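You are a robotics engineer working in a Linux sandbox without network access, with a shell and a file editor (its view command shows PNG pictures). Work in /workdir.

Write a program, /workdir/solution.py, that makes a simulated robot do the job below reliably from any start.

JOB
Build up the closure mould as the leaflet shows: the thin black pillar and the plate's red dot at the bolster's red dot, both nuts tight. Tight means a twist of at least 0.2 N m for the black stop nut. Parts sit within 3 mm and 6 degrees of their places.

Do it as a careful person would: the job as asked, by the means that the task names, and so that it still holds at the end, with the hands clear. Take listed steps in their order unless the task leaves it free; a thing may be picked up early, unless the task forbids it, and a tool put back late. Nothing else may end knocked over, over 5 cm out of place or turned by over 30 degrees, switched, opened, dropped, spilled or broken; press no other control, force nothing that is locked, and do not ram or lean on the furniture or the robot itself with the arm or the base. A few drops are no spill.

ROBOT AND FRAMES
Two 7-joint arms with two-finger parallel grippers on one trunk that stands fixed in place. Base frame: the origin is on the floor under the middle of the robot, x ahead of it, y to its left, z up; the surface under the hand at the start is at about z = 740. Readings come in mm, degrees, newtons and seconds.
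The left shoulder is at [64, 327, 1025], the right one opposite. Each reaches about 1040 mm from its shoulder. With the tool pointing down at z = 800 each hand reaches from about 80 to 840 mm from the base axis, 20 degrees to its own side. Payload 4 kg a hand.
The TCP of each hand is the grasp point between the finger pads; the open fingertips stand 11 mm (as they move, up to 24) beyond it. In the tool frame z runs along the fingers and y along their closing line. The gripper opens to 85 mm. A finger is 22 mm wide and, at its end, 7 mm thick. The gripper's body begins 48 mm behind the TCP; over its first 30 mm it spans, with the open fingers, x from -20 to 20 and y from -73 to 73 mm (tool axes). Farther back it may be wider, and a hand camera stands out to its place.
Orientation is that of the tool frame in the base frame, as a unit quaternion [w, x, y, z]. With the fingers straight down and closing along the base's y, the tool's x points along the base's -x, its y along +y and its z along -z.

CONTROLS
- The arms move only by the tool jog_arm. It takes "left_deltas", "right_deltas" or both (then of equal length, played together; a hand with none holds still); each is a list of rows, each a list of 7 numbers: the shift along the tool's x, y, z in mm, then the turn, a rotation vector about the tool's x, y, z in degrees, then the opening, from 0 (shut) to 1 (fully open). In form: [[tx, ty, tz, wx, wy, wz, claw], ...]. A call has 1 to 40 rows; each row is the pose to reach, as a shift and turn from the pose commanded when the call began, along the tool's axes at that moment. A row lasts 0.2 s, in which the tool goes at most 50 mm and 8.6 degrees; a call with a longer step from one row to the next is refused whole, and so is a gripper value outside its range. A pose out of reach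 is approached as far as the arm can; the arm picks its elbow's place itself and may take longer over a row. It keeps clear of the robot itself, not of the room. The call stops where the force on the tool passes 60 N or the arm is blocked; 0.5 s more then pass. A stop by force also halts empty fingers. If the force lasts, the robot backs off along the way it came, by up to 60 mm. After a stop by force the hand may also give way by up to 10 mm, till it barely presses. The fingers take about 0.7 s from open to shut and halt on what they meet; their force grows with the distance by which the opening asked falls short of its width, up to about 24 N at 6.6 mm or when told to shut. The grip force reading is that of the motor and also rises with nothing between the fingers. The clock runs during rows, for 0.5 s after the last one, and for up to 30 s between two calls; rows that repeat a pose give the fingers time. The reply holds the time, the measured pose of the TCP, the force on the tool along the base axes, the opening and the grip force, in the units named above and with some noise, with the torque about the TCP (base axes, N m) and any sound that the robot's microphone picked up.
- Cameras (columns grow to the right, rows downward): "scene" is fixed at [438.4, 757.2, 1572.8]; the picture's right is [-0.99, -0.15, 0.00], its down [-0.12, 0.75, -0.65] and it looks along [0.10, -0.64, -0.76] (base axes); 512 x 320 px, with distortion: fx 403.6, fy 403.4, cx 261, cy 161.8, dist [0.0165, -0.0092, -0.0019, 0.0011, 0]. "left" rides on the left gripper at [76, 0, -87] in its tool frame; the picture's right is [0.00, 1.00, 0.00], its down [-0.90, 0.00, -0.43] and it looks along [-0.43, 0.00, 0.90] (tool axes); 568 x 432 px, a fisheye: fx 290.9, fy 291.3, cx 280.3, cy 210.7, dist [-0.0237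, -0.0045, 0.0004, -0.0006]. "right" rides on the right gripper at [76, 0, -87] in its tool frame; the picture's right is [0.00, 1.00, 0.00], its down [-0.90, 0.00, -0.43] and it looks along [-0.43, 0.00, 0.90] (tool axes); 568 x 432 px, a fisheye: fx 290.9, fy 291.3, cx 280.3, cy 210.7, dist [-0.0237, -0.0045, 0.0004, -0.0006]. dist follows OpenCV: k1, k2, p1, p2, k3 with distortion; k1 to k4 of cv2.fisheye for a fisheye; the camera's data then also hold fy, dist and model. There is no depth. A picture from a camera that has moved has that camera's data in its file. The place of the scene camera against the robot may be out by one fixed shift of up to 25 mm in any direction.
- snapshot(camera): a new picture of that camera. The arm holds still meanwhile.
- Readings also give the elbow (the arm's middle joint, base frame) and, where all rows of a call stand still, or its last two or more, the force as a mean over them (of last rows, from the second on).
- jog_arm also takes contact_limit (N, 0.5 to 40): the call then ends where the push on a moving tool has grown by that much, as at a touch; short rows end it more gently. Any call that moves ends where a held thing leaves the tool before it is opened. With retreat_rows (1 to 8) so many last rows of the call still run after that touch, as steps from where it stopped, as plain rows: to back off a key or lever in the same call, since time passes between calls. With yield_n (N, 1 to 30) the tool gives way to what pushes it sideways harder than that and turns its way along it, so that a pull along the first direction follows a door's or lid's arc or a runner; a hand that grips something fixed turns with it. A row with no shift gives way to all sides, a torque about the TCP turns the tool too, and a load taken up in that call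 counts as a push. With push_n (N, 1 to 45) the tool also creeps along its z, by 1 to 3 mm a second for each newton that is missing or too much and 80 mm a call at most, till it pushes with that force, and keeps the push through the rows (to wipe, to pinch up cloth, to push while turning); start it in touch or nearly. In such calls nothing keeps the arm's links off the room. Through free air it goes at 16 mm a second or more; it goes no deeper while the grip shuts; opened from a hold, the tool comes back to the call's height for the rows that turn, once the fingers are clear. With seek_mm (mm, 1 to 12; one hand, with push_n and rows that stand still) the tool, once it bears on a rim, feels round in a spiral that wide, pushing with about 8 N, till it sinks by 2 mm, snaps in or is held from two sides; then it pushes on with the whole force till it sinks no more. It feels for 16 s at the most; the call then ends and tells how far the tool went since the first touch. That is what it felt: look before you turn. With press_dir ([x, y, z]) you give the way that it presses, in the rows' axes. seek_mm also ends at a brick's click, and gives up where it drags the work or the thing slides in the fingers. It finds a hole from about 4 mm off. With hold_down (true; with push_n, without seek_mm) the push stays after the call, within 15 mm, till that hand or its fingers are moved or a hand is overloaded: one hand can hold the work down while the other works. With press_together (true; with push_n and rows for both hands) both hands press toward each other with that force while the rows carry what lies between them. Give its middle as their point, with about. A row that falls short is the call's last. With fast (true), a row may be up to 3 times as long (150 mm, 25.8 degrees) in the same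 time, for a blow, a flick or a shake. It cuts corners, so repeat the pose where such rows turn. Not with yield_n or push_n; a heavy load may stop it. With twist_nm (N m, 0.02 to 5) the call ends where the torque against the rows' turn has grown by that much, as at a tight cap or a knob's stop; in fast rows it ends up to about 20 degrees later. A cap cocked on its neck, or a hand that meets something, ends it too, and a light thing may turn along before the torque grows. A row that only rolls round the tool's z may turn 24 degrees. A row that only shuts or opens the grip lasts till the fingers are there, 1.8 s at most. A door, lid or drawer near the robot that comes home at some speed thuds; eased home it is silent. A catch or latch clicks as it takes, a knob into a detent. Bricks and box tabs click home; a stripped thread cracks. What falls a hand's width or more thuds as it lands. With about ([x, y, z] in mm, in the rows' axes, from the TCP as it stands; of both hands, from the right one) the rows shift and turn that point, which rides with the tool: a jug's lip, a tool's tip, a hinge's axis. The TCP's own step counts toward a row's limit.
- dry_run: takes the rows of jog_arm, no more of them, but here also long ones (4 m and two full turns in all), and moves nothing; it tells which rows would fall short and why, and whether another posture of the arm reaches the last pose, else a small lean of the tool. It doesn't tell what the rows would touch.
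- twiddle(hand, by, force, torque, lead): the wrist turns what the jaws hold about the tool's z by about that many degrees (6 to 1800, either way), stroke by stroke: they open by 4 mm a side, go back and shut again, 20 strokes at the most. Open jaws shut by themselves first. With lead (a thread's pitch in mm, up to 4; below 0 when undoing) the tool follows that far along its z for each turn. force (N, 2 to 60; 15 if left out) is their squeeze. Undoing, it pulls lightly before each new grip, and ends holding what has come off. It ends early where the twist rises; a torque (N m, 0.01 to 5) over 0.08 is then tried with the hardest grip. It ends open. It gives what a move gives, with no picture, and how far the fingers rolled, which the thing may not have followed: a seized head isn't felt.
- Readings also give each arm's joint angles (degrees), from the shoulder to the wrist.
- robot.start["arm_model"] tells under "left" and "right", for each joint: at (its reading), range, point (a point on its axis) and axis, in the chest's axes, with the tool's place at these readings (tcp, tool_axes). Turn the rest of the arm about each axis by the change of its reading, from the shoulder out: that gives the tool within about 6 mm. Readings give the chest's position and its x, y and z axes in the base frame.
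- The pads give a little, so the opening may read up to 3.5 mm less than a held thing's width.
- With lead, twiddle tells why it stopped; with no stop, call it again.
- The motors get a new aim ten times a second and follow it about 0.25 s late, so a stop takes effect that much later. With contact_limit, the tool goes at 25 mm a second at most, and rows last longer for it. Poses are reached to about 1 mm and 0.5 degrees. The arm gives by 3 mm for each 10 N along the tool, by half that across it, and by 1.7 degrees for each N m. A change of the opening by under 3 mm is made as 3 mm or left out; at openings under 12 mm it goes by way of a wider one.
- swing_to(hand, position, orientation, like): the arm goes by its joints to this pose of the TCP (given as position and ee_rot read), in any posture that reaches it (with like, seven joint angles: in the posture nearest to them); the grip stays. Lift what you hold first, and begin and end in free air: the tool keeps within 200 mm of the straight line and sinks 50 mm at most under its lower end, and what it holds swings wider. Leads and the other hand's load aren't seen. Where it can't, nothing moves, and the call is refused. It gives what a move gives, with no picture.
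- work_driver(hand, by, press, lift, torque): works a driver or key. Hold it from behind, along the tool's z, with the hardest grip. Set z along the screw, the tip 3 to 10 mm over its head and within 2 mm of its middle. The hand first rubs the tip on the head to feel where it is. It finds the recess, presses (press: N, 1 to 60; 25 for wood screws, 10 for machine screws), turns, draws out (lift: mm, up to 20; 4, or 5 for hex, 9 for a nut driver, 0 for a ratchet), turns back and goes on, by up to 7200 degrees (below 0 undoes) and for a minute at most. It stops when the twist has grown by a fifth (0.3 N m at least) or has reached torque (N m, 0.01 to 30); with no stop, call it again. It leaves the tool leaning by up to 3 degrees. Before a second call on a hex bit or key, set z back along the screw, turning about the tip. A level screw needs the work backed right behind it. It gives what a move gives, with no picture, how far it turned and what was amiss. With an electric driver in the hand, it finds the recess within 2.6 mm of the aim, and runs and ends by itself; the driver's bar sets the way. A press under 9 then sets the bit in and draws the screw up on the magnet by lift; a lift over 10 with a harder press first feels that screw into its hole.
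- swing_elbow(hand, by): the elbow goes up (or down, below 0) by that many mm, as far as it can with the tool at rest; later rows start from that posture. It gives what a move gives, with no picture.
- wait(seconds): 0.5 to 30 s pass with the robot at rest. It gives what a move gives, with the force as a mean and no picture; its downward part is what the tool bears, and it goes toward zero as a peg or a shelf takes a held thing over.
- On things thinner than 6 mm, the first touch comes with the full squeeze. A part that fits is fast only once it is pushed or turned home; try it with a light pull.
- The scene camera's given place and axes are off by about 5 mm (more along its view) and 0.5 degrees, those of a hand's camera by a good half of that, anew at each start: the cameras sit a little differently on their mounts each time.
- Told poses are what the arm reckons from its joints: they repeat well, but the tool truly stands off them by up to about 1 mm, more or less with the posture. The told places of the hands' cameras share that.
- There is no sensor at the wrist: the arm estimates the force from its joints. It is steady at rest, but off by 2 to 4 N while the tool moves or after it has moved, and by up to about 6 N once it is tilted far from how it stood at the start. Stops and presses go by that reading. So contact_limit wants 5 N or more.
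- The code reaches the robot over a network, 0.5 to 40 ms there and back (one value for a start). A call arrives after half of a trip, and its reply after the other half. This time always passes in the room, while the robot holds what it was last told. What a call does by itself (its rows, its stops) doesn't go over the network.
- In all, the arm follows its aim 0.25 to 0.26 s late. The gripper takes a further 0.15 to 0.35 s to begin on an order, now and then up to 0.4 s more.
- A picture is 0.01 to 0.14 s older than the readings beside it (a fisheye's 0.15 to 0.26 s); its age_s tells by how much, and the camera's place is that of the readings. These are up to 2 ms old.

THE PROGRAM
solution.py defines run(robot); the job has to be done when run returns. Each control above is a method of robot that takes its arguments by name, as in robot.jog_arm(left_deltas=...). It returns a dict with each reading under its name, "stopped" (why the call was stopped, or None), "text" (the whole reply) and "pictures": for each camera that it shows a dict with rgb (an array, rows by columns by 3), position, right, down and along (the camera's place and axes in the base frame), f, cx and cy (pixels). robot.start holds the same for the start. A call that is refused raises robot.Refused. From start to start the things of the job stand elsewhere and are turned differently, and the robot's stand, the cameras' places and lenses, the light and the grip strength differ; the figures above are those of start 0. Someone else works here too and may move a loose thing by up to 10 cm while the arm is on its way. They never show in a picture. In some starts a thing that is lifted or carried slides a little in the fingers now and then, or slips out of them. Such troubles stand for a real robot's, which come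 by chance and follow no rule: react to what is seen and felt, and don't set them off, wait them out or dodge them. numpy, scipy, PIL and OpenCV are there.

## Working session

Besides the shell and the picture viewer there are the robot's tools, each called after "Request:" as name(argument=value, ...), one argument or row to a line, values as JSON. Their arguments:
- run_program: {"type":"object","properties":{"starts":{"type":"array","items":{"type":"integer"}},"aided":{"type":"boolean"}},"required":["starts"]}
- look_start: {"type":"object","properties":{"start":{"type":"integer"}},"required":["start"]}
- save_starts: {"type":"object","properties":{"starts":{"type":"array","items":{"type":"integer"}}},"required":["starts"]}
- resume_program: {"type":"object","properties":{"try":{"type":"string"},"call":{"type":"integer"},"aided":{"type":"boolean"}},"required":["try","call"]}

Start 0 reads:
time_s: 0.0
left_position: [382.3, 255.1, 1125.1]
left_ee_rot: [-0.001, 0.0, 1.0, -0.001]
left_ft_force: [0.0, 0.0, 0.0]
left_ft_torque: [0.0, 0.0, 0.0]
left_width: 85.3
left_finger_force: 0.1
left_joint angles: [128.6, -36.5, 68.1, 91.1, 34.3, 101.8, 122.9]
left_elbow: [221.2, 515.9, 1366.0]
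right_position: [452.1, -81.2, 1103.4]
right_ee_rot: [0.0, 0.0, 1.0, 0.0]
right_ft_force: [0.0, 0.0, 0.0]
right_ft_torque: [0.0, 0.0, 0.0]
right_width: 85.3
right_finger_force: 0.2
right_joint angles: [23.2, 21.7, -14.3, 69.6, 5.3, 89.3, 143.3]
right_elbow: [203.8, -273.8, 1416.0]
chest position: [-0.1, 0.1, 1024.9]
chest axes: [[1.0, -0.0002, 0.0], [0.0002, 1.0, 0.0], [0.0, 0.0, 1.0]]
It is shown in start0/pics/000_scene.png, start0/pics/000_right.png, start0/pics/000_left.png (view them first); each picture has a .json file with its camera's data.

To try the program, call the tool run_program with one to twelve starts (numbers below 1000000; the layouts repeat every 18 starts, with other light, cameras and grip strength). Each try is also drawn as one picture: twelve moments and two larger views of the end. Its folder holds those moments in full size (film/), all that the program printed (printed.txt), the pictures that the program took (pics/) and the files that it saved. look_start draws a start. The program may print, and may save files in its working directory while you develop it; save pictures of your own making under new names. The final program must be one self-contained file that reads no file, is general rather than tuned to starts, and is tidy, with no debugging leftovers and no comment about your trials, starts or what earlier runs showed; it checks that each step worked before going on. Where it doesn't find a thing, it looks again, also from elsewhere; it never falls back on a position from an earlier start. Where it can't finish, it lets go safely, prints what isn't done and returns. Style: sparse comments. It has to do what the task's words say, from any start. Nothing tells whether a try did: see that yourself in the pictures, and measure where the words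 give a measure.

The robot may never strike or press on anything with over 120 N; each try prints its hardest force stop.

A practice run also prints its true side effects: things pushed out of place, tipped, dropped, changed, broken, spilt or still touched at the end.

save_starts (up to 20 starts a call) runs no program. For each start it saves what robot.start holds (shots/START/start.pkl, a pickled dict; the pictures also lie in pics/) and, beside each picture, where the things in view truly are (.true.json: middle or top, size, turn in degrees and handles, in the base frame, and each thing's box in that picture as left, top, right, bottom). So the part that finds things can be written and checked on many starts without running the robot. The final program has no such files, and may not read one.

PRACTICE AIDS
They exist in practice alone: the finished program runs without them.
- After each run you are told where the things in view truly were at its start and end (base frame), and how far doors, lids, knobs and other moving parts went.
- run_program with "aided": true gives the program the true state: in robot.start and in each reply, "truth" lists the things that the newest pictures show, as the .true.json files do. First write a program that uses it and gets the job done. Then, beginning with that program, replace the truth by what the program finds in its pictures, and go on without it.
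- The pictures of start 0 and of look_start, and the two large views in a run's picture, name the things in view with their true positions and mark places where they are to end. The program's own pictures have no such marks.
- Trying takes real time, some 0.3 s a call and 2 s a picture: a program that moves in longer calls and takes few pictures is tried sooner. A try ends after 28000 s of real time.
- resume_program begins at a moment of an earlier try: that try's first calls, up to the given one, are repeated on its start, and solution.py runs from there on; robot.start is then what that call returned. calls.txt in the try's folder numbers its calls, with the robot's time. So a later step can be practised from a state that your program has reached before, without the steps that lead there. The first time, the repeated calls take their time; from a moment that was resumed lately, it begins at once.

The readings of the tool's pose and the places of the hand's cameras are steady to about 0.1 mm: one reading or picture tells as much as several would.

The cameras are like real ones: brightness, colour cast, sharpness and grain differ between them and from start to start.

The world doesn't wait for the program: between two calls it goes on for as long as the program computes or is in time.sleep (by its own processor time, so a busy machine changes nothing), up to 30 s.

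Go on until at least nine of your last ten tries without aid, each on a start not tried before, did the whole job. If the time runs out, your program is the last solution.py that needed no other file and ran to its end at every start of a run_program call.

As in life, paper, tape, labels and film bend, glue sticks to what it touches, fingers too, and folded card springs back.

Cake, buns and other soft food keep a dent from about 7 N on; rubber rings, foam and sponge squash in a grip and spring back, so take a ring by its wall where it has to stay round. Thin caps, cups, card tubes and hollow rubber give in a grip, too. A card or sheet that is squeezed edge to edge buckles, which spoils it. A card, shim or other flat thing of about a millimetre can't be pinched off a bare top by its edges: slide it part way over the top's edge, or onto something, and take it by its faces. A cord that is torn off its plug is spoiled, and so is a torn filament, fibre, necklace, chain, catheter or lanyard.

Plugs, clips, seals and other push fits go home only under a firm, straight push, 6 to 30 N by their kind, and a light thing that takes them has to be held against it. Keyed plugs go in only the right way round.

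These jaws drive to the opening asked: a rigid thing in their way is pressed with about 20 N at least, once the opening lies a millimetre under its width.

```bash
cd /workdir; ls -laR . | head -50; cat start0/pics/*.json
```

```text
.:
total 16
drwxr-xr-x  4 agent agent 4096 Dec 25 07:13 .
drwxr-xr-x 22 root  root  4096 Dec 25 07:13 ..
drwxr-xr-x  2 agent agent 4096 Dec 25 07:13 pics
drwxr-xr-x  3 agent agent 4096 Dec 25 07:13 start0

./pics:
total 8
drwxr-xr-x 2 agent agent 4096 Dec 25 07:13 .
drwxr-xr-x 4 agent agent 4096 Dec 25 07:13 ..

./start0:
total 12
drwxr-xr-x 3 agent agent 4096 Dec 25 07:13 .
drwxr-xr-x 4 agent agent 4096 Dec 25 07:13 ..
drwxr-xr-x 2 agent agent 4096 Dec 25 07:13 pics

./start0/pics:
total 1012
drwxr-xr-x 2 agent agent   4096 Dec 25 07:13 .
drwxr-xr-x 3 agent agent   4096 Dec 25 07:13 ..
-rw-r--r-- 1 agent agent    272 Jan  1  1970 000_left.json
-rw-r--r-- 1 agent agent 401454 Jan  1  1970 000_left.png
-rw-r--r-- 1 agent agent    273 Jan  1  1970 000_right.json
-rw-r--r-- 1 agent agent 346771 Jan  1  1970 000_right.png
-rw-r--r-- 1 agent agent    276 Jan  1  1970 000_scene.json
-rw-r--r-- 1 agent agent 258066 Jan  1  1970 000_scene.png
{"position": [306.4, 254.3, 1212.3], "right": [-0.0005, 1.0, -0.0019], "down": [0.9032, 0.0013, 0.4291], "along": [0.4291, -0.0015, -0.9032], "f": 290.9, "cx": 280.3, "cy": 210.7, "fy": 291.3, "dist": [-0.0237, -0.0045, 0.0004, -0.0006], "model": "fisheye", "age_s": 0.23}{"position": [375.7, -82.0, 1190.1], "right": [-0.0004, 1.0, -0.0004], "down": [0.9026, 0.0006, 0.4306], "along": [0.4306, -0.0002, -0.9026], "f": 290.9, "cx": 280.3, "cy": 210.7, "fy": 291.3, "dist": [-0.0237, -0.0045, 0.0004, -0.0006], "model": "fisheye", "age_s": 0.202}{"position": [438.4, 757.2, 1572.8], "right": [-0.9882, -0.1534, 0.0], "down":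 [-0.1165, 0.7506, -0.6504], "along": [0.0998, -0.6427, -0.7596], "f": 403.6, "cx": 261.0, "cy": 161.8, "fy": 403.4, "dist": [0.0165, -0.0092, -0.0019, 0.0011, 0], "model": "radial", "age_s": 0.049}
```

View /workdir/start0/pics/000_scene.png

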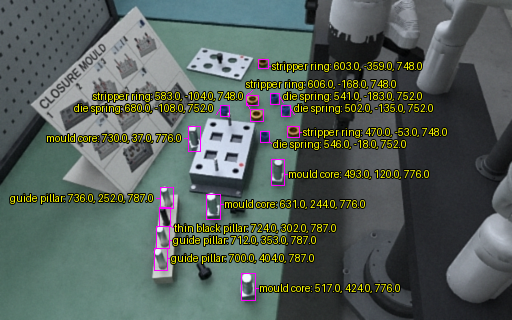

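View /workdir/start0/pics/000_right.png

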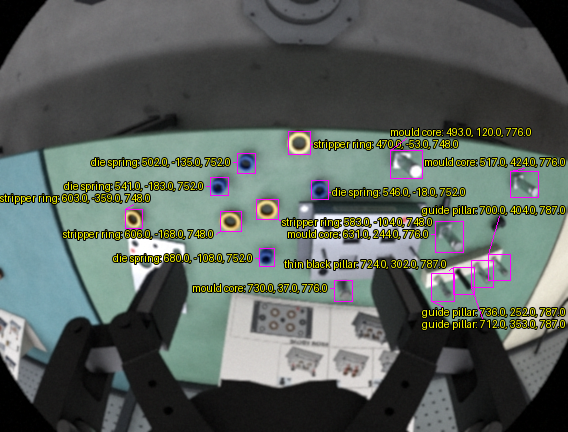

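View /workdir/start0/pics/000_left.png

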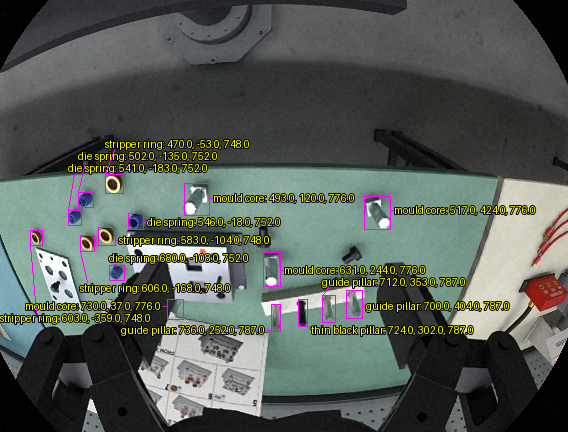

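Request:
save_starts(
  starts=[0,1,2,3,4,5,6,7,8,9,10,11,12,13,14,15,16,17],
)

```text
shots/0: start.pkl, pics/000_scene.true.json, pics/000_right.true.json, pics/000_left.true.json
shots/1: start.pkl, pics/000_scene.true.json, pics/000_right.true.json, pics/000_left.true.json
shots/2: start.pkl, pics/000_scene.true.json, pics/000_right.true.json, pics/000_left.true.json
shots/3: start.pkl, pics/000_scene.true.json, pics/000_right.true.json, pics/000_left.true.json
shots/4: start.pkl, pics/000_scene.true.json, pics/000_right.true.json, pics/000_left.true.json
shots/5: start.pkl, pics/000_scene.true.json, pics/000_right.true.json, pics/000_left.true.json
shots/6: start.pkl, pics/000_scene.true.json, pics/000_right.true.json, pics/000_left.true.json
shots/7: start.pkl, pics/000_scene.true.json, pics/000_right.true.json, pics/000_left.true.json
shots/8: start.pkl, pics/000_scene.true.json, pics/000_right.true.json, pics/000_left.true.json
shots/9: start.pkl, pics/000_scene.true.json, pics/000_right.true.json, pics/000_left.true.json
shots/10: start.pkl, pics/000_scene.true.json, pics/000_right.true.json, pics/000_left.true.json
shots/11: start.pkl, pics/000_scene.true.json, pics/000_right.true.json, pics/000_left.true.json
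shots/12: start.pkl, pics/000_scene.true.json, pics/000_right.true.json, pics/000_left.true.json
shots/13: start.pkl, pics/000_scene.true.json, pics/000_right.true.json, pics/000_left.true.json
shots/14: start.pkl, pics/000_scene.true.json, pics/000_right.true.json, pics/000_left.true.json
shots/15: start.pkl, pics/000_scene.true.json, pics/000_right.true.json, pics/000_left.true.json
shots/16: start.pkl, pics/000_scene.true.json, pics/000_right.true.json, pics/000_left.true.json
shots/17: start.pkl, pics/000_scene.true.json, pics/000_right.true.json, pics/000_left.true.json
```

```bash
cd /workdir; nproc; free -g; python3 -c "import cv2, scipy, numpy, sys; print(cv2.__version__, scipy.__version__, numpy.__version__, sys.version)"; pip list 2>/dev/null | head -50
```

```text
2
               total        used        free      shared  buff/cache   available
Mem:               3           0           3           0           0           3
Swap:              0           0           0
4.12.0 1.16.1 2.3.5 3.13.15 (main, Aug  5 2026, 12:25:43) [GCC 15.3.0]
```

```bash
cd /workdir; ls -R shots/0; cat shots/0/pics/000_scene.true.json; echo; python3 -c "
import pickle
d=pickle.load(open('shots/0/start.pkl','rb'))
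for k,v in d.items():
    if k=='pictures':
        for c,p in v.items():
            print(c,{a:(b if a!='rgb' else b.shape) for a,b in p.items()})
    else: print(k,':',v)
"
```

```text
shots/0:
pics
start.pkl

shots/0/pics:
000_left.json
000_left.png
000_left.true.json
000_right.json
000_right.png
000_right.true.json
000_scene.json
000_scene.png
000_scene.true.json
{"time_s": 0.0, "things": [{"name": "thin black pillar", "centre": [724.0, 302.0, 787.0], "size": [14.0, 14.0, 83.0], "yaw": -77.0, "tilt": 0, "foot_top_z": [746.0, 829.0], "box": [159, 207, 170, 226]}, {"name": "die spring", "centre": [546.0, -18.0, 752.0], "size": [26.0, 26.0, 25.0], "yaw": -125.0, "tilt": 0, "foot_top_z": [740.0, 765.0], "box": [260, 131, 269, 142]}, {"name": "guide pillar", "centre": [736.0, 252.0, 787.0], "size": [16.0, 16.0, 83.0], "yaw": -77.0, "tilt": 0, "foot_top_z": [746.0, 829.0], "box": [160, 187, 173, 208]}, {"name": "die spring", "centre": [680.0, -108.0, 752.0], "size": [26.0, 26.0, 25.0], "yaw": -93.0, "tilt": 0, "foot_top_z": [740.0, 765.0], "box": [220, 105, 229, 116]}, {"name": "guide pillar", "centre": [700.0, 404.0, 787.0], "size": [16.0, 16.0, 83.0], "yaw": -77.0, "tilt": 0, "foot_top_z": [746.0, 829.0], "box": [154, 248, 167, 270]}, {"name": "die spring", "centre": [541.0, -183.0, 752.0], "size": [26.0, 26.0, 25.0], "yaw": -7.0, "tilt": 0, "foot_top_z": [740.0, 765.0], "box": [270, 93, 279, 104]}, {"name": "guide pillar", "centre": [712.0, 353.0, 787.0], "size": [16.0, 16.0, 83.0], "yaw": -77.0, "tilt": 0, "foot_top_z": [746.0, 829.0], "box": [156, 226, 169, 248]}, {"name": "die spring", "centre": [502.0, -135.0, 752.0], "size": [26.0, 26.0, 25.0], "yaw": 88.0, "tilt": 0, "foot_top_z": [740.0, 765.0], "box": [281, 105, 290, 116]}, {"name": "mould core", "centre": [517.0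, 424.0, 776.0], "size": [28.0, 28.0, 72.0], "yaw": -164.0, "tilt": 0, "foot_top_z": [740.0, 812.0], "box": [241, 273, 255, 300]}, {"name": "stripper ring", "centre": [470.0, -53.0, 748.0], "size": [35.0, 35.0, 16.0], "yaw": -132.0, "tilt": 0, "foot_top_z": [740.0, 756.0], "box": [287, 126, 299, 137]}, {"name": "mould core", "centre": [493.0, 120.0, 776.0], "size": [28.0, 28.0, 72.0], "yaw": 88.0, "tilt": 0, "foot_top_z": [740.0, 812.0], "box": [271, 159, 284, 185]}, {"name": "stripper ring", "centre": [583.0, -104.0, 748.0], "size": [35.0, 35.0, 16.0], "yaw": 17.0, "tilt": 0, "foot_top_z": [740.0, 756.0], "box": [250, 109, 263, 121]}, {"name": "mould core", "centre": [631.0, 244.0, 776.0], "size": [28.0, 28.0, 72.0], "yaw": -170.0, "tilt": 0, "foot_top_z": [740.0, 812.0], "box": [206, 194, 220, 219]}, {"name": "stripper ring", "centre": [606.0, -168.0, 748.0], "size": [35.0, 35.0, 16.0], "yaw": -112.0, "tilt": 0, "foot_top_z": [740.0, 756.0], "box": [246, 95, 258, 105]}, {"name": "mould core", "centre": [730.0, 37.0, 776.0], "size": [28.0, 28.0, 72.0], "yaw": -62.0, "tilt": 0, "foot_top_z": [740.0, 812.0], "box": [188, 126, 200, 151]}, {"name": "stripper ring", "centre": [603.0, -359.0, 748.0], "size": [35.0, 35.0, 16.0], "yaw": 4.0, "tilt": 0, "foot_top_z": [740.0, 756.0], "box": [258, 59, 268, 68]}]}
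stopped : None
text : time_s: 0.0
left_position: [382.3, 255.1, 1125.1]
left_ee_rot: [-0.001, 0.0, 1.0, -0.001]
left_ft_force: [0.0, 0.0, 0.0]
left_ft_torque: [0.0, 0.0, 0.0]
left_width: 85.3
left_finger_force: 0.1
left_joint angles: [128.6, -36.5, 68.1, 91.1, 34.3, 101.8, 122.9]
left_elbow: [221.2, 515.9, 1366.0]
right_position: [452.1, -81.2, 1103.4]
right_ee_rot: [0.0, 0.0, 1.0, 0.0]
right_ft_force: [0.0, 0.0, 0.0]
right_ft_torque: [0.0, 0.0, 0.0]
right_width: 85.3
right_finger_force: 0.2
right_joint angles: [23.2, 21.7, -14.3, 69.6, 5.3, 89.3, 143.3]
right_elbow: [203.8, -273.8, 1416.0]
chest position: [-0.1, 0.1, 1024.9]
chest axes: [[1.0, -0.0002, 0.0], [0.0002, 1.0, 0.0], [0.0, 0.0, 1.0]]
time_s : 0.0
left_position : [382.3, 255.1, 1125.1]
left_ee_rot : [-0.001, 0.0, 1.0, -0.001]
left_ft_force : [0.0, 0.0, 0.0]
left_ft_torque : [0.0, 0.0, 0.0]
left_width : 85.3
left_finger_force : 0.1
left_joint angles : [128.6, -36.5, 68.1, 91.1, 34.3, 101.8, 122.9]
left_elbow : [221.2, 515.9, 1366.0]
right_position : [452.1, -81.2, 1103.4]
right_ee_rot : [0.0, 0.0, 1.0, 0.0]
right_ft_force : [0.0, 0.0, 0.0]
right_ft_torque : [0.0, 0.0, 0.0]
right_width : 85.3
right_finger_force : 0.2
right_joint angles : [23.2, 21.7, -14.3, 69.6, 5.3, 89.3, 143.3]
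right_elbow : [203.8, -273.8, 1416.0]
chest position : [-0.1, 0.1, 1024.9]
chest axes : [[1.0, -0.0002, 0.0], [0.0002, 1.0, 0.0], [0.0, 0.0, 1.0]]
scene {'position': array([ 438.4,  757.2, 1572.8]), 'right': array([-0.9882, -0.1534,  0.    ]), 'down': array([-0.1165,  0.7506, -0.6504]), 'along': array([ 0.0998, -0.6427, -0.7596]), 'f': 403.6, 'cx': 261.0, 'cy': 161.8, 'fy': 403.4, 'dist': array([ 0.0165, -0.0092, -0.0019,  0.0011,  0.    ]), 'model': 'radial', 'age_s': 0.049, 'rgb': (320, 512, 3)}
right {'position': array([ 375.7,  -82. , 1190.1]), 'right': array([-4.e-04,  1.e+00, -4.e-04]), 'down': array([9.026e-01, 6.000e-04, 4.306e-01]), 'along': array([ 4.306e-01, -2.000e-04, -9.026e-01]), 'f': 290.9, 'cx': 280.3, 'cy': 210.7, 'fy': 291.3, 'dist': array([-0.0237, -0.0045,  0.0004, -0.0006]), 'model': 'fisheye', 'age_s': 0.202, 'rgb': (432, 568, 3)}
left {'position': array([ 306.4,  254.3, 1212.3]), 'right': array([-5.0e-04,  1.0e+00, -1.9e-03]), 'down': array([0.9032, 0.0013, 0.4291]), 'along': array([ 0.4291, -0.0015, -0.9032]), 'f': 290.9, 'cx': 280.3, 'cy': 210.7, 'fy': 291.3, 'dist': array([-0.0237, -0.0045,  0.0004, -0.0006]), 'model': 'fisheye', 'age_s': 0.23, 'rgb': (432, 568, 3)}
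arm_model : {'left': {'at': [128.56, -36.55, 68.13, 91.13, 34.27, 101.83, 122.9], 'range': [[-175.0, 175.0], [-126.0, 126.0], [-175.0, 175.0], [2.0, 145.0], [-175.0, 175.0], [-117.0, 117.0], [-175.0, 175.0]], 'point': [[60.0, 330.0, -128.4], [64.2, 326.7, 0.0], [147.3, 420.6, 169.0], [220.6, 516.4, 341.5], [326.6, 342.9, 388.0], [382.7, 255.8, 409.8], [382.4, 255.4, 242.4]], 'axis': [[0.0, 0.0, -1.0], [0.782, -0.6233, 0.0], [0.3712, 0.4657, 0.8034], [0.756, 0.3508, -0.5526], [0.5317, -0.8215, 0.206], [0.8397, 0.543, -0.002], [-0.0012, -0.0018, -1.0]], 'slides': [False, False, False, False, False, False, False], 'tcp': [382.2, 255.1, 100.3], 'tool_axes': [[-1.0, 0.0001, 0.0012], [0.0001, 1.0, -0.0018], [-0.0012, -0.0018, -1.0]]}, 'right': {'at': [23.25, 21.71, -14.34, 69.61, 5.29, 89.29, 143.32], 'range': [[-175.0, 175.0], [-126.0, 126.0], [-175.0, 175.0], [2.0, 145.0], [-175.0, 175.0], [-117.0, 117.0], [-175.0, 175.0]], 'point': [[60.0, -330.0, -128.4], [62.1, -334.9, 0.0], [136.2, -310.1, 195.5], [203.9, -274.3, 391.5], [367.3, -144.7, 389.5], [452.1, -81.3, 388.2], [452.1, -81.2, 220.8]], 'axis': [[0.0, 0.0, 1.0], [-0.3947, 0.9188, 0.0], [-0.3399, -0.146, -0.929], [-0.5939, 0.7993, 0.0917], [-0.802, -0.5972, 0.0123], [-0.5973, 0.802, -0.0006], [-0.0005, 0.0003, 1.0]], 'slides': [False, False, False, False, False, False, False], 'tcp': [452.1, -81.2, 78.7], 'tool_axes': [[-1.0, 0.0001, -0.0005], [0.0001, 1.0, -0.0003], [0.0005, -0.0003, -1.0]]}}
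```

```bash
cd /workdir; mkdir -p v; python3 -c "
import pickle,cv2,numpy as np
ims=[]
for s in range(18):
    d=pickle.load(open(f'shots/{s}/start.pkl','rb'))
    ims.append(d['pictures']['scene']['rgb'])
    print(s,d['left_position'],d['right_position'],d['pictures']['scene']['position'],d['chest position'])
for k in range(2):
    g=np.vstack([np.hstack(ims[k*9+i*3:k*9+i*3+3]) for i in range(3)])
    cv2.imwrite(f'v/scenes{k}.png',g[...,::-1])
cv2.imwrite('v/s0.png',cv2.resize(ims[0][...,::-1],None,fx=3,fy=3,interpolation=cv2.INTER_CUBIC))
"
```

```text
0 [382.3, 255.1, 1125.1] [452.1, -81.2, 1103.4] [ 438.4  757.2 1572.8] [-0.1, 0.1, 1024.9]
1 [432.5, 329.7, 1056.1] [450.0, -93.4, 1030.4] [ 153.7 -687.8 1544.4] [0.1, -0.1, 1024.8]
2 [436.6, 323.8, 1113.4] [453.7, -75.9, 1038.7] [ 350.5 -745.2 1506.5] [-0.0, 0.0, 1024.8]
3 [452.3, -80.3, 1107.0] [207.5, -781.8, 1025.8] [ 768.7  236.  1462.4] [-0.0, -0.0, 1024.8]
4 [439.3, 321.0, 1099.6] [435.6, -146.0, 1125.1] [-114.6  382.5 1621.4] [0.2, 0.1, 1024.8]
5 [460.2, 287.7, 1083.1] [439.5, -135.2, 1048.2] [ 247.5  100.2 1815.8] [-0.1, 0.1, 1024.7]
6 [428.2, 334.5, 1101.9] [536.0, -90.5, 1023.7] [ 130.3  733.6 1375.4] [0.0, -0.1, 1024.6]
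7 [440.6, 318.2, 1116.7] [439.5, -136.5, 1110.3] [ 185.3 -737.1 1395.2] [-0.1, 0.0, 1025.0]
8 [450.2, 304.5, 1037.0] [454.4, -69.7, 1033.7] [ 192.2 -772.2 1449.3] [-0.1, 0.0, 1024.9]
9 [346.2, 519.6, 1074.6] [373.2, 40.6, 1068.3] [ 533.8 -275.2 1734.7] [-0.0, -0.0, 1024.9]
10 [448.7, 306.7, 1095.1] [453.5, -79.2, 1070.7] [ 490.8 -725.7 1476.8] [-0.1, -0.0, 1024.9]
11 [493.0, 387.9, 1018.5] [447.7, -105.2, 1040.1] [ 104.2 -841.8 1442.1] [0.2, 0.1, 1024.7]
12 [505.4, 556.4, 1018.2] [373.3, -50.0, 1056.4] [ 147.8 -691.3 1778.4] [-0.0, 0.0, 1024.8]
13 [473.8, 340.5, 1115.3] [446.0, -112.2, 1050.9] [ 177.5 -738.3 1563.4] [0.1, 0.0, 1024.9]
14 [453.4, 299.4, 1062.1] [446.7, -108.0, 1086.9] [ 228.8 -751.4 1556.8] [-0.0, -0.0, 1024.8]
15 [433.0, 328.6, 1124.2] [373.0, -49.8, 1094.2] [ 469.7  667.  1573.8] [0.1, 0.0, 1025.0]
16 [432.2, 156.7, 1072.3] [436.6, -142.9, 1077.7] [  29.3 -776.6 1475.1] [-0.1, -0.0, 1024.9]
17 [477.2, 260.2, 1021.6] [450.9, -89.7, 1106.9] [ 283.6 -682.6 1458.5] [0.1, 0.1, 1024.7]
```

View /workdir/v/s0.png

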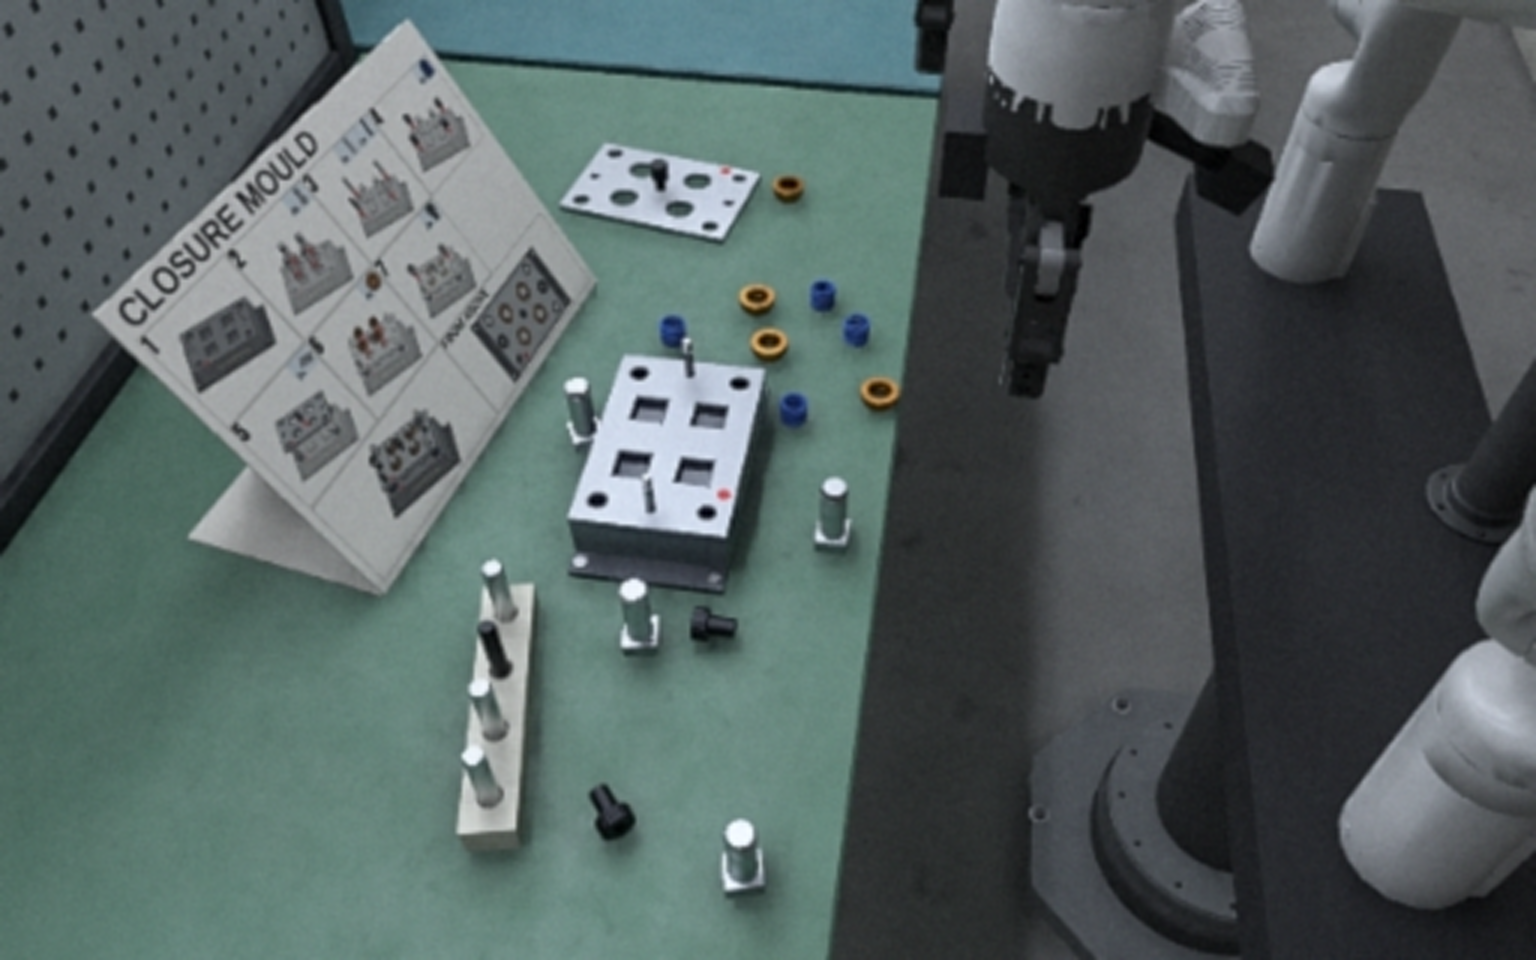

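View /workdir/v/scenes0.png

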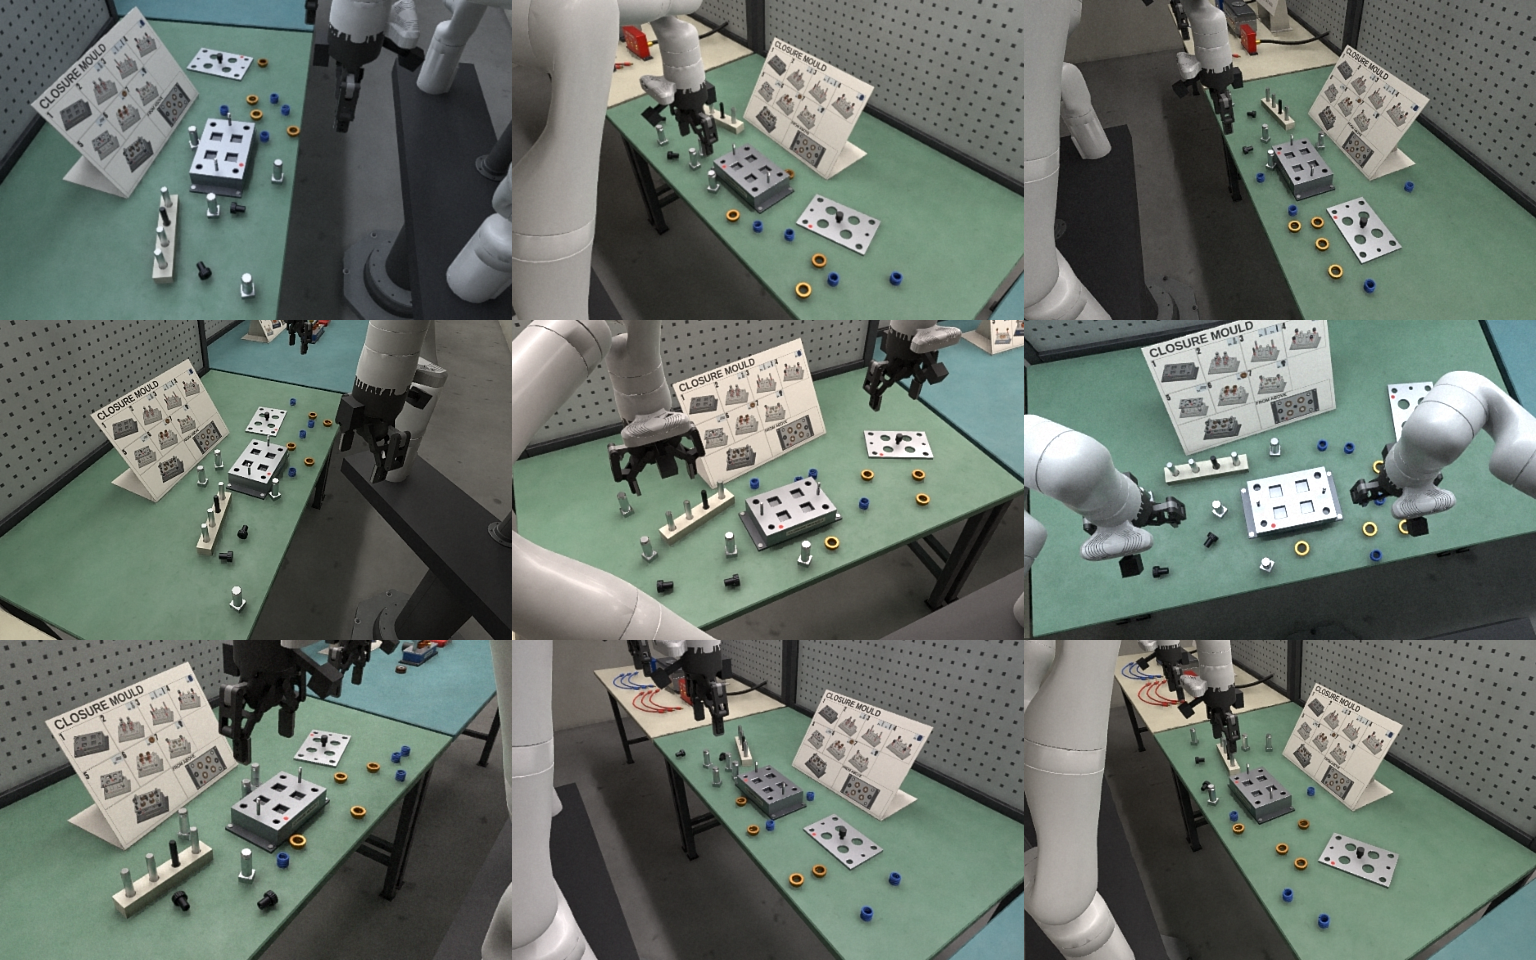

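View /workdir/v/scenes1.png

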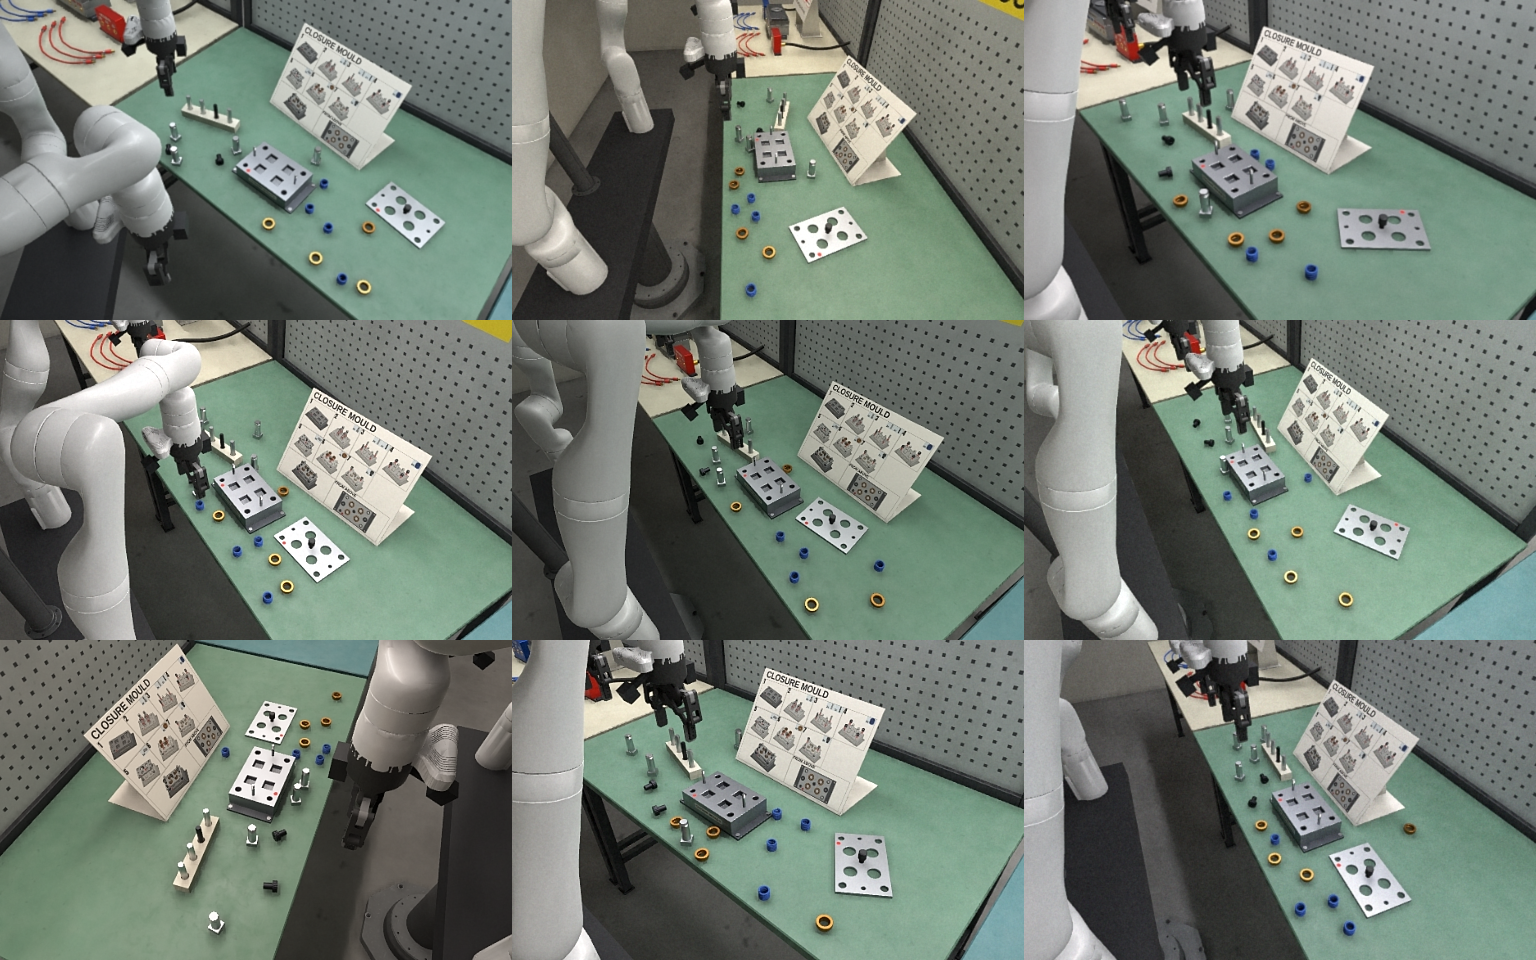

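```bash
cd /workdir; python3 -c "
import json,glob
for s in range(18):
    seen={}
    for c in ['scene','left','right']:
        for t in json.load(open(f'shots/{s}/pics/000_{c}.true.json'))['things']:
            seen[(t['name'],tuple(t['centre']))]=t
    print(s)
    by={}
    for (n,c),t in seen.items(): by.setdefault(n,[]).append(t)
    for n,l in by.items(): print('   ',n,l[0]['size'],[(int(t['centre'][0]),int(t['centre'][1]),int(t['centre'][2]),int(t['yaw']),t['tilt']) for t in l])
"
```

```text
0
    thin black pillar [14.0, 14.0, 83.0] [(724, 302, 787, -77, 0)]
    die spring [26.0, 26.0, 25.0] [(546, -18, 752, -125, 0), (680, -108, 752, -93, 0), (541, -183, 752, -7, 0), (502, -135, 752, 88, 0)]
    guide pillar [16.0, 16.0, 83.0] [(736, 252, 787, -77, 0), (700, 404, 787, -77, 0), (712, 353, 787, -77, 0)]
    mould core [28.0, 28.0, 72.0] [(517, 424, 776, -164, 0), (493, 120, 776, 88, 0), (631, 244, 776, -170, 0), (730, 37, 776, -62, 0)]
    stripper ring [35.0, 35.0, 16.0] [(470, -53, 748, -132, 0), (583, -104, 748, 17, 0), (606, -168, 748, -112, 0), (603, -359, 748, 4, 0)]
1
    thin black pillar [14.0, 14.0, 83.0] [(744, 259, 787, -78, 0)]
    die spring [26.0, 26.0, 25.0] [(572, -420, 752, 5, 0), (581, -261, 752, -122, 0), (684, -514, 752, 136, 0), (537, -187, 752, -108, 0)]
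    guide pillar [16.0, 16.0, 83.0] [(755, 209, 787, -78, 0), (721, 361, 787, -78, 0), (733, 310, 787, -78, 0)]
    mould core [28.0, 28.0, 72.0] [(526, 301, 776, 89, 0), (596, 161, 776, -14, 0), (544, 130, 776, -92, 0), (531, 9, 776, 120, 0)]
    stripper ring [35.0, 35.0, 16.0] [(511, -113, 748, -79, 0), (501, -394, 748, 124, 0), (735, -92, 748, 127, 0), (584, -364, 748, -84, 0)]
2
    thin black pillar [14.0, 14.0, 83.0] [(736, 275, 787, -82, 0)]
    die spring [26.0, 26.0, 25.0] [(552, -23, 752, 164, 0), (595, -187, 752, -49, 0), (969, -234, 752, -19, 0), (675, -466, 752, -11, 0)]
    guide pillar [16.0, 16.0, 83.0] [(743, 224, 787, -82, 0), (722, 378, 787, -82, 0), (729, 327, 787, -82, 0)]
    mould core [28.0, 28.0, 72.0] [(573, 441, 776, 17, 0), (635, 163, 776, -142, 0), (804, 53, 776, 165, 0), (604, 20, 776, 40, 0)]
    stripper ring [35.0, 35.0, 16.0] [(623, -320, 748, 129, 0), (618, -402, 748, 49, 0), (643, -252, 748, -127, 0), (578, -240, 748, -92, 0)]
3
    thin black pillar [14.0, 14.0, 83.0] [(654, -363, 787, -123, 0)]
    die spring [26.0, 26.0, 25.0] [(373, -449, 752, 162, 0), (163, -867, 752, 165, 0), (173, -683, 752, -56, 0), (238, -632, 752, 100, 0)]
    guide pillar [16.0, 16.0, 83.0] [(626, -407, 787, -123, 0), (711, -276, 787, -123, 0), (682, -319, 787, -123, 0)]
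    mould core [28.0, 28.0, 72.0] [(660, -518, 776, 52, 0), (588, -577, 776, 170, 0), (469, -377, 776, -80, 0), (690, -90, 776, 33, 0)]
    stripper ring [35.0, 35.0, 16.0] [(293, -478, 748, -13, 0), (108, -666, 748, -164, 0), (136, -738, 748, -34, 0), (312, -581, 748, 100, 0)]
4
    thin black pillar [14.0, 14.0, 83.0] [(644, 213, 787, -72, 0)]
    die spring [26.0, 26.0, 25.0] [(684, 57, 752, 84, 0), (636, -57, 752, 98, 0), (645, -108, 752, 177, 0), (488, -175, 752, 152, 0)]
    guide pillar [16.0, 16.0, 83.0] [(660, 163, 787, -72, 0), (613, 312, 787, -72, 0), (628, 262, 787, -72, 0)]
    mould core [28.0, 28.0, 72.0] [(573, 383, 776, -154, 0), (500, 202, 776, -15, 0), (400, 53, 776, 41, 0), (740, 402, 776, 103, 0)]
    stripper ring [35.0, 35.0, 16.0] [(413, -30, 748, 116, 0), (514, -377, 748, 25, 0), (577, -246, 748, -65, 0), (433, -326, 748, -12, 0)]
5
    thin black pillar [14.0, 14.0, 83.0] [(669, 187, 787, -92, 0)]
    die spring [26.0, 26.0, 25.0] [(677, -92, 752, 88, 0), (504, -199, 752, -78, 0), (371, -153, 752, -128, 0), (655, -159, 752, 2, 0)]
    guide pillar [16.0, 16.0, 83.0] [(668, 135, 787, -92, 0), (672, 291, 787, -92, 0), (670, 239, 787, -92, 0)]
    mould core [28.0, 28.0, 72.0] [(628, 372, 776, -174, 0), (401, 108, 776, 55, 0), (557, 198, 776, 44, 0), (689, 31, 776, 167, 0)]
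    stripper ring [35.0, 35.0, 16.0] [(588, -223, 748, -72, 0), (437, -155, 748, 39, 0), (424, 18, 748, -111, 0), (424, -243, 748, -33, 0)]
6
    thin black pillar [14.0, 14.0, 83.0] [(636, 354, 787, -94, 0)]
    die spring [26.0, 26.0, 25.0] [(486, 200, 752, -21, 0), (430, -251, 752, 131, 0), (479, -333, 752, 92, 0), (473, -384, 752, -40, 0)]
    guide pillar [16.0, 16.0, 83.0] [(632, 302, 787, -94, 0), (644, 458, 787, -94, 0), (640, 406, 787, -94, 0)]
    mould core [28.0, 28.0, 72.0] [(519, 276, 776, 23, 0), (710, 259, 776, -157, 0), (706, 17, 776, 102, 0), (677, 87, 776, -122, 0)]
    stripper ring [35.0, 35.0, 16.0] [(444, -42, 748, 73, 0), (496, 132, 748, 102, 0), (507, -249, 748, -60, 0), (551, -149, 748, -3, 0)]
7
    thin black pillar [14.0, 14.0, 83.0] [(757, 304, 787, -111, 0)]
    die spring [26.0, 26.0, 25.0] [(791, -72, 752, 166, 0), (609, -493, 752, 79, 0), (598, -124, 752, -166, 0), (740, -462, 752, 86, 0)]
    guide pillar [16.0, 16.0, 83.0] [(738, 256, 787, -111, 0), (795, 401, 787, -111, 0), (776, 353, 787, -111, 0)]
    mould core [28.0, 28.0, 72.0] [(573, 173, 776, 134, 0), (657, 242, 776, -44, 0), (649, 172, 776, 81, 0), (600, 308, 776, -158, 0)]
    stripper ring [35.0, 35.0, 16.0] [(547, -114, 748, 86, 0), (588, 29, 748, -56, 0), (605, -340, 748, 127, 0), (539, -331, 748, -173, 0)]
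8
    thin black pillar [14.0, 14.0, 83.0] [(588, 260, 787, -99, 0)]
    die spring [26.0, 26.0, 25.0] [(469, -35, 752, -131, 0), (492, -473, 752, -80, 0), (751, -53, 752, -27, 0), (458, -371, 752, -117, 0)]
    guide pillar [16.0, 16.0, 83.0] [(579, 208, 787, -99, 0), (605, 362, 787, -99, 0), (596, 311, 787, -99, 0)]
    mould core [28.0, 28.0, 72.0] [(530, 489, 776, -130, 0), (775, 284, 776, -24, 0), (693, 336, 776, -77, 0), (444, 72, 776, 129, 0)]
    stripper ring [35.0, 35.0, 16.0] [(542, -303, 748, 38, 0), (527, -231, 748, -165, 0), (458, -93, 748, 145, 0), (637, -176, 748, 81, 0)]
9
    thin black pillar [14.0, 14.0, 83.0] [(437, 686, 787, -27, 0)]
    die spring [26.0, 26.0, 25.0] [(764, 94, 752, 111, 0), (767, 395, 752, -47, 0), (754, 243, 752, -50, 0), (710, 310, 752, -167, 0)]
    guide pillar [16.0, 16.0, 83.0] [(483, 662, 787, -27, 0), (344, 733, 787, -27, 0), (391, 709, 787, -27, 0)]
    mould core [28.0, 28.0, 72.0] [(309, 514, 776, -104, 0), (298, 619, 776, -132, 0), (502, 548, 776, 18, 0), (757, 489, 776, -22, 0)]
    stripper ring [35.0, 35.0, 16.0] [(587, 267, 748, -92, 0), (869, 238, 748, -104, 0), (705, 155, 748, 121, 0), (816, 70, 748, 125, 0)]
10
    thin black pillar [14.0, 14.0, 83.0] [(650, 290, 787, -106, 0)]
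    die spring [26.0, 26.0, 25.0] [(477, -417, 752, -102, 0), (444, -162, 752, 145, 0), (495, -123, 752, 54, 0), (505, -196, 752, 90, 0)]
    guide pillar [16.0, 16.0, 83.0] [(636, 240, 787, -106, 0), (678, 390, 787, -106, 0), (664, 340, 787, -106, 0)]
    mould core [28.0, 28.0, 72.0] [(505, 125, 776, 119, 0), (467, 190, 776, 50, 0), (620, 470, 776, -139, 0), (710, -39, 776, -104, 0)]
    stripper ring [35.0, 35.0, 16.0] [(461, -251, 748, 151, 0), (462, 5, 748, -90, 0), (532, -321, 748, 112, 0), (441, -57, 748, 157, 0)]
11
    thin black pillar [14.0, 14.0, 83.0] [(614, 163, 787, -87, 0)]
    die spring [26.0, 26.0, 25.0] [(649, -18, 752, -92, 0), (495, -429, 752, 136, 0), (429, -316, 752, -119, 0), (653, -83, 752, -31, 0)]
    guide pillar [16.0, 16.0, 83.0] [(617, 111, 787, -87, 0), (610, 267, 787, -87, 0), (612, 215, 787, -87, 0)]
    mould core [28.0, 28.0, 72.0] [(453, 415, 776, -98, 0), (753, 266, 776, -68, 0), (535, 315, 776, -23, 0), (424, -137, 776, 48, 0)]
    stripper ring [35.0, 35.0, 16.0] [(394, -65, 748, -171, 0), (504, -305, 748, 62, 0), (614, -269, 748, -168, 0), (428, -258, 748, 179, 0)]
12
    thin black pillar [14.0, 14.0, 83.0] [(633, 302, 787, -77, 0)]
    die spring [26.0, 26.0, 25.0] [(527, -93, 752, -79, 0), (448, 122, 752, -77, 0), (451, -256, 752, 54, 0), (458, -89, 752, -48, 0)]
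    guide pillar [16.0, 16.0, 83.0] [(645, 252, 787, -77, 0), (609, 403, 787, -77, 0), (621, 353, 787, -77, 0)]
    mould core [28.0, 28.0, 72.0] [(656, 490, 776, 2, 0), (678, 168, 776, 145, 0), (783, 311, 776, -155, 0), (467, 171, 776, -88, 0)]
    stripper ring [35.0, 35.0, 16.0] [(702, 31, 748, -104, 0), (533, -169, 748, 140, 0), (478, 54, 748, -39, 0), (512, -257, 748, -132, 0)]
13
    thin black pillar [14.0, 14.0, 83.0] [(618, 145, 787, -79, 0)]
    die spring [26.0, 26.0, 25.0] [(505, -275, 752, 153, 0), (528, -360, 752, -178, 0), (460, -406, 752, -54, 0), (674, -511, 752, -89, 0)]
    guide pillar [16.0, 16.0, 83.0] [(628, 94, 787, -79, 0), (599, 247, 787, -79, 0), (609, 196, 787, -79, 0)]
    mould core [28.0, 28.0, 72.0] [(681, 354, 776, 112, 0), (468, 32, 776, 157, 0), (507, 147, 776, -19, 0), (707, 238, 776, -87, 0)]
    stripper ring [35.0, 35.0, 16.0] [(454, -98, 748, 15, 0), (451, -490, 748, -120, 0), (702, -41, 748, -48, 0), (597, -576, 748, -113, 0)]
14
    thin black pillar [14.0, 14.0, 83.0] [(664, 186, 787, -99, 0)]
    die spring [26.0, 26.0, 25.0] [(689, -90, 752, -24, 0), (459, -138, 752, 35, 0), (418, -26, 752, 78, 0), (437, -295, 752, 113, 0)]
    guide pillar [16.0, 16.0, 83.0] [(656, 134, 787, -99, 0), (679, 289, 787, -99, 0), (671, 237, 787, -99, 0)]
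    mould core [28.0, 28.0, 72.0] [(460, 92, 776, 0, 0), (542, 240, 776, -59, 0), (591, 371, 776, -13, 0), (686, 382, 776, 40, 0)]
    stripper ring [35.0, 35.0, 16.0] [(447, -379, 748, 145, 0), (533, -501, 748, -22, 0), (538, -263, 748, 141, 0), (425, -205, 748, 4, 0)]
15
    thin black pillar [14.0, 14.0, 83.0] [(768, 268, 787, -85, 0)]
    die spring [26.0, 26.0, 25.0] [(846, -57, 752, 114, 0), (558, -132, 752, -45, 0), (634, -127, 752, -114, 0), (551, -185, 752, -55, 0)]
    guide pillar [16.0, 16.0, 83.0] [(772, 217, 787, -85, 0), (759, 372, 787, -85, 0), (763, 320, 787, -85, 0)]
    mould core [28.0, 28.0, 72.0] [(644, 448, 776, -7, 0), (577, -19, 776, 12, 0), (583, 44, 776, -155, 0), (649, 212, 776, 103, 0)]
    stripper ring [35.0, 35.0, 16.0] [(625, -189, 748, -100, 0), (585, -468, 748, 53, 0), (649, -275, 748, -36, 0), (586, -313, 748, 14, 0)]
16
    thin black pillar [14.0, 14.0, 83.0] [(654, 171, 787, -106, 0)]
    die spring [26.0, 26.0, 25.0] [(659, -213, 752, -173, 0), (677, -297, 752, 17, 0), (562, -282, 752, 82, 0), (441, -370, 752, -61, 0)]
    guide pillar [16.0, 16.0, 83.0] [(639, 121, 787, -106, 0), (683, 271, 787, -106, 0), (669, 221, 787, -106, 0)]
    mould core [28.0, 28.0, 72.0] [(556, 214, 776, 43, 0), (844, 125, 776, -178, 0), (435, -108, 776, 127, 0), (581, 369, 776, -155, 0)]
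    stripper ring [35.0, 35.0, 16.0] [(459, -35, 748, 84, 0), (497, -138, 748, 21, 0), (426, -177, 748, -6, 0), (468, -513, 748, 161, 0)]
17
    thin black pillar [14.0, 14.0, 83.0] [(675, 189, 787, -93, 0)]
    die spring [26.0, 26.0, 25.0] [(566, -365, 752, -44, 0), (563, -437, 752, 102, 0), (519, -130, 752, -7, 0), (485, -350, 752, -134, 0)]
    guide pillar [16.0, 16.0, 83.0] [(672, 137, 787, -93, 0), (681, 293, 787, -93, 0), (678, 241, 787, -93, 0)]
    mould core [28.0, 28.0, 72.0] [(610, 261, 776, 114, 0), (580, 370, 776, -65, 0), (525, 184, 776, 39, 0), (699, 376, 776, 34, 0)]
    stripper ring [35.0, 35.0, 16.0] [(491, -191, 748, 147, 0), (505, -62, 748, 110, 0), (894, -259, 748, 155, 0), (544, -272, 748, 47, 0)]
```

Request:
look_start(
  start=5,
)

```text
time_s: 0.0
left_position: [460.2, 287.7, 1083.1]
left_ee_rot: [0.0, 0.0, 1.0, 0.002]
left_ft_force: [0.0, 0.0, 0.0]
left_ft_torque: [0.0, 0.0, 0.0]
left_width: 85.1
left_finger_force: 0.1
left_joint angles: [-41.0, 29.0, -76.3, 83.8, 28.2, 89.0, 145.9]
left_elbow: [202.9, 468.1, 1396.0]
right_position: [439.5, -135.2, 1048.2]
right_ee_rot: [0.0, 0.0, 1.0, 0.0]
right_ft_force: [0.0, 0.0, 0.0]
right_ft_torque: [0.0, 0.0, 0.0]
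right_width: 85.1
right_finger_force: 0.0
right_joint angles: [0.8, 20.6, -37.6, 85.3, 12.7, 78.3, 140.8]
right_elbow: [205.0, -334.9, 1420.0]
chest position: [-0.1, 0.1, 1024.7]
chest axes: [[1.0, -0.0002, 0.0], [0.0002, 1.0, 0.0], [0.0, 0.0, 1.0]]
pictures: runs/002_start5/pics/000_scene.png, runs/002_start5/pics/000_right.png, runs/002_start5/pics/000_left.png
```

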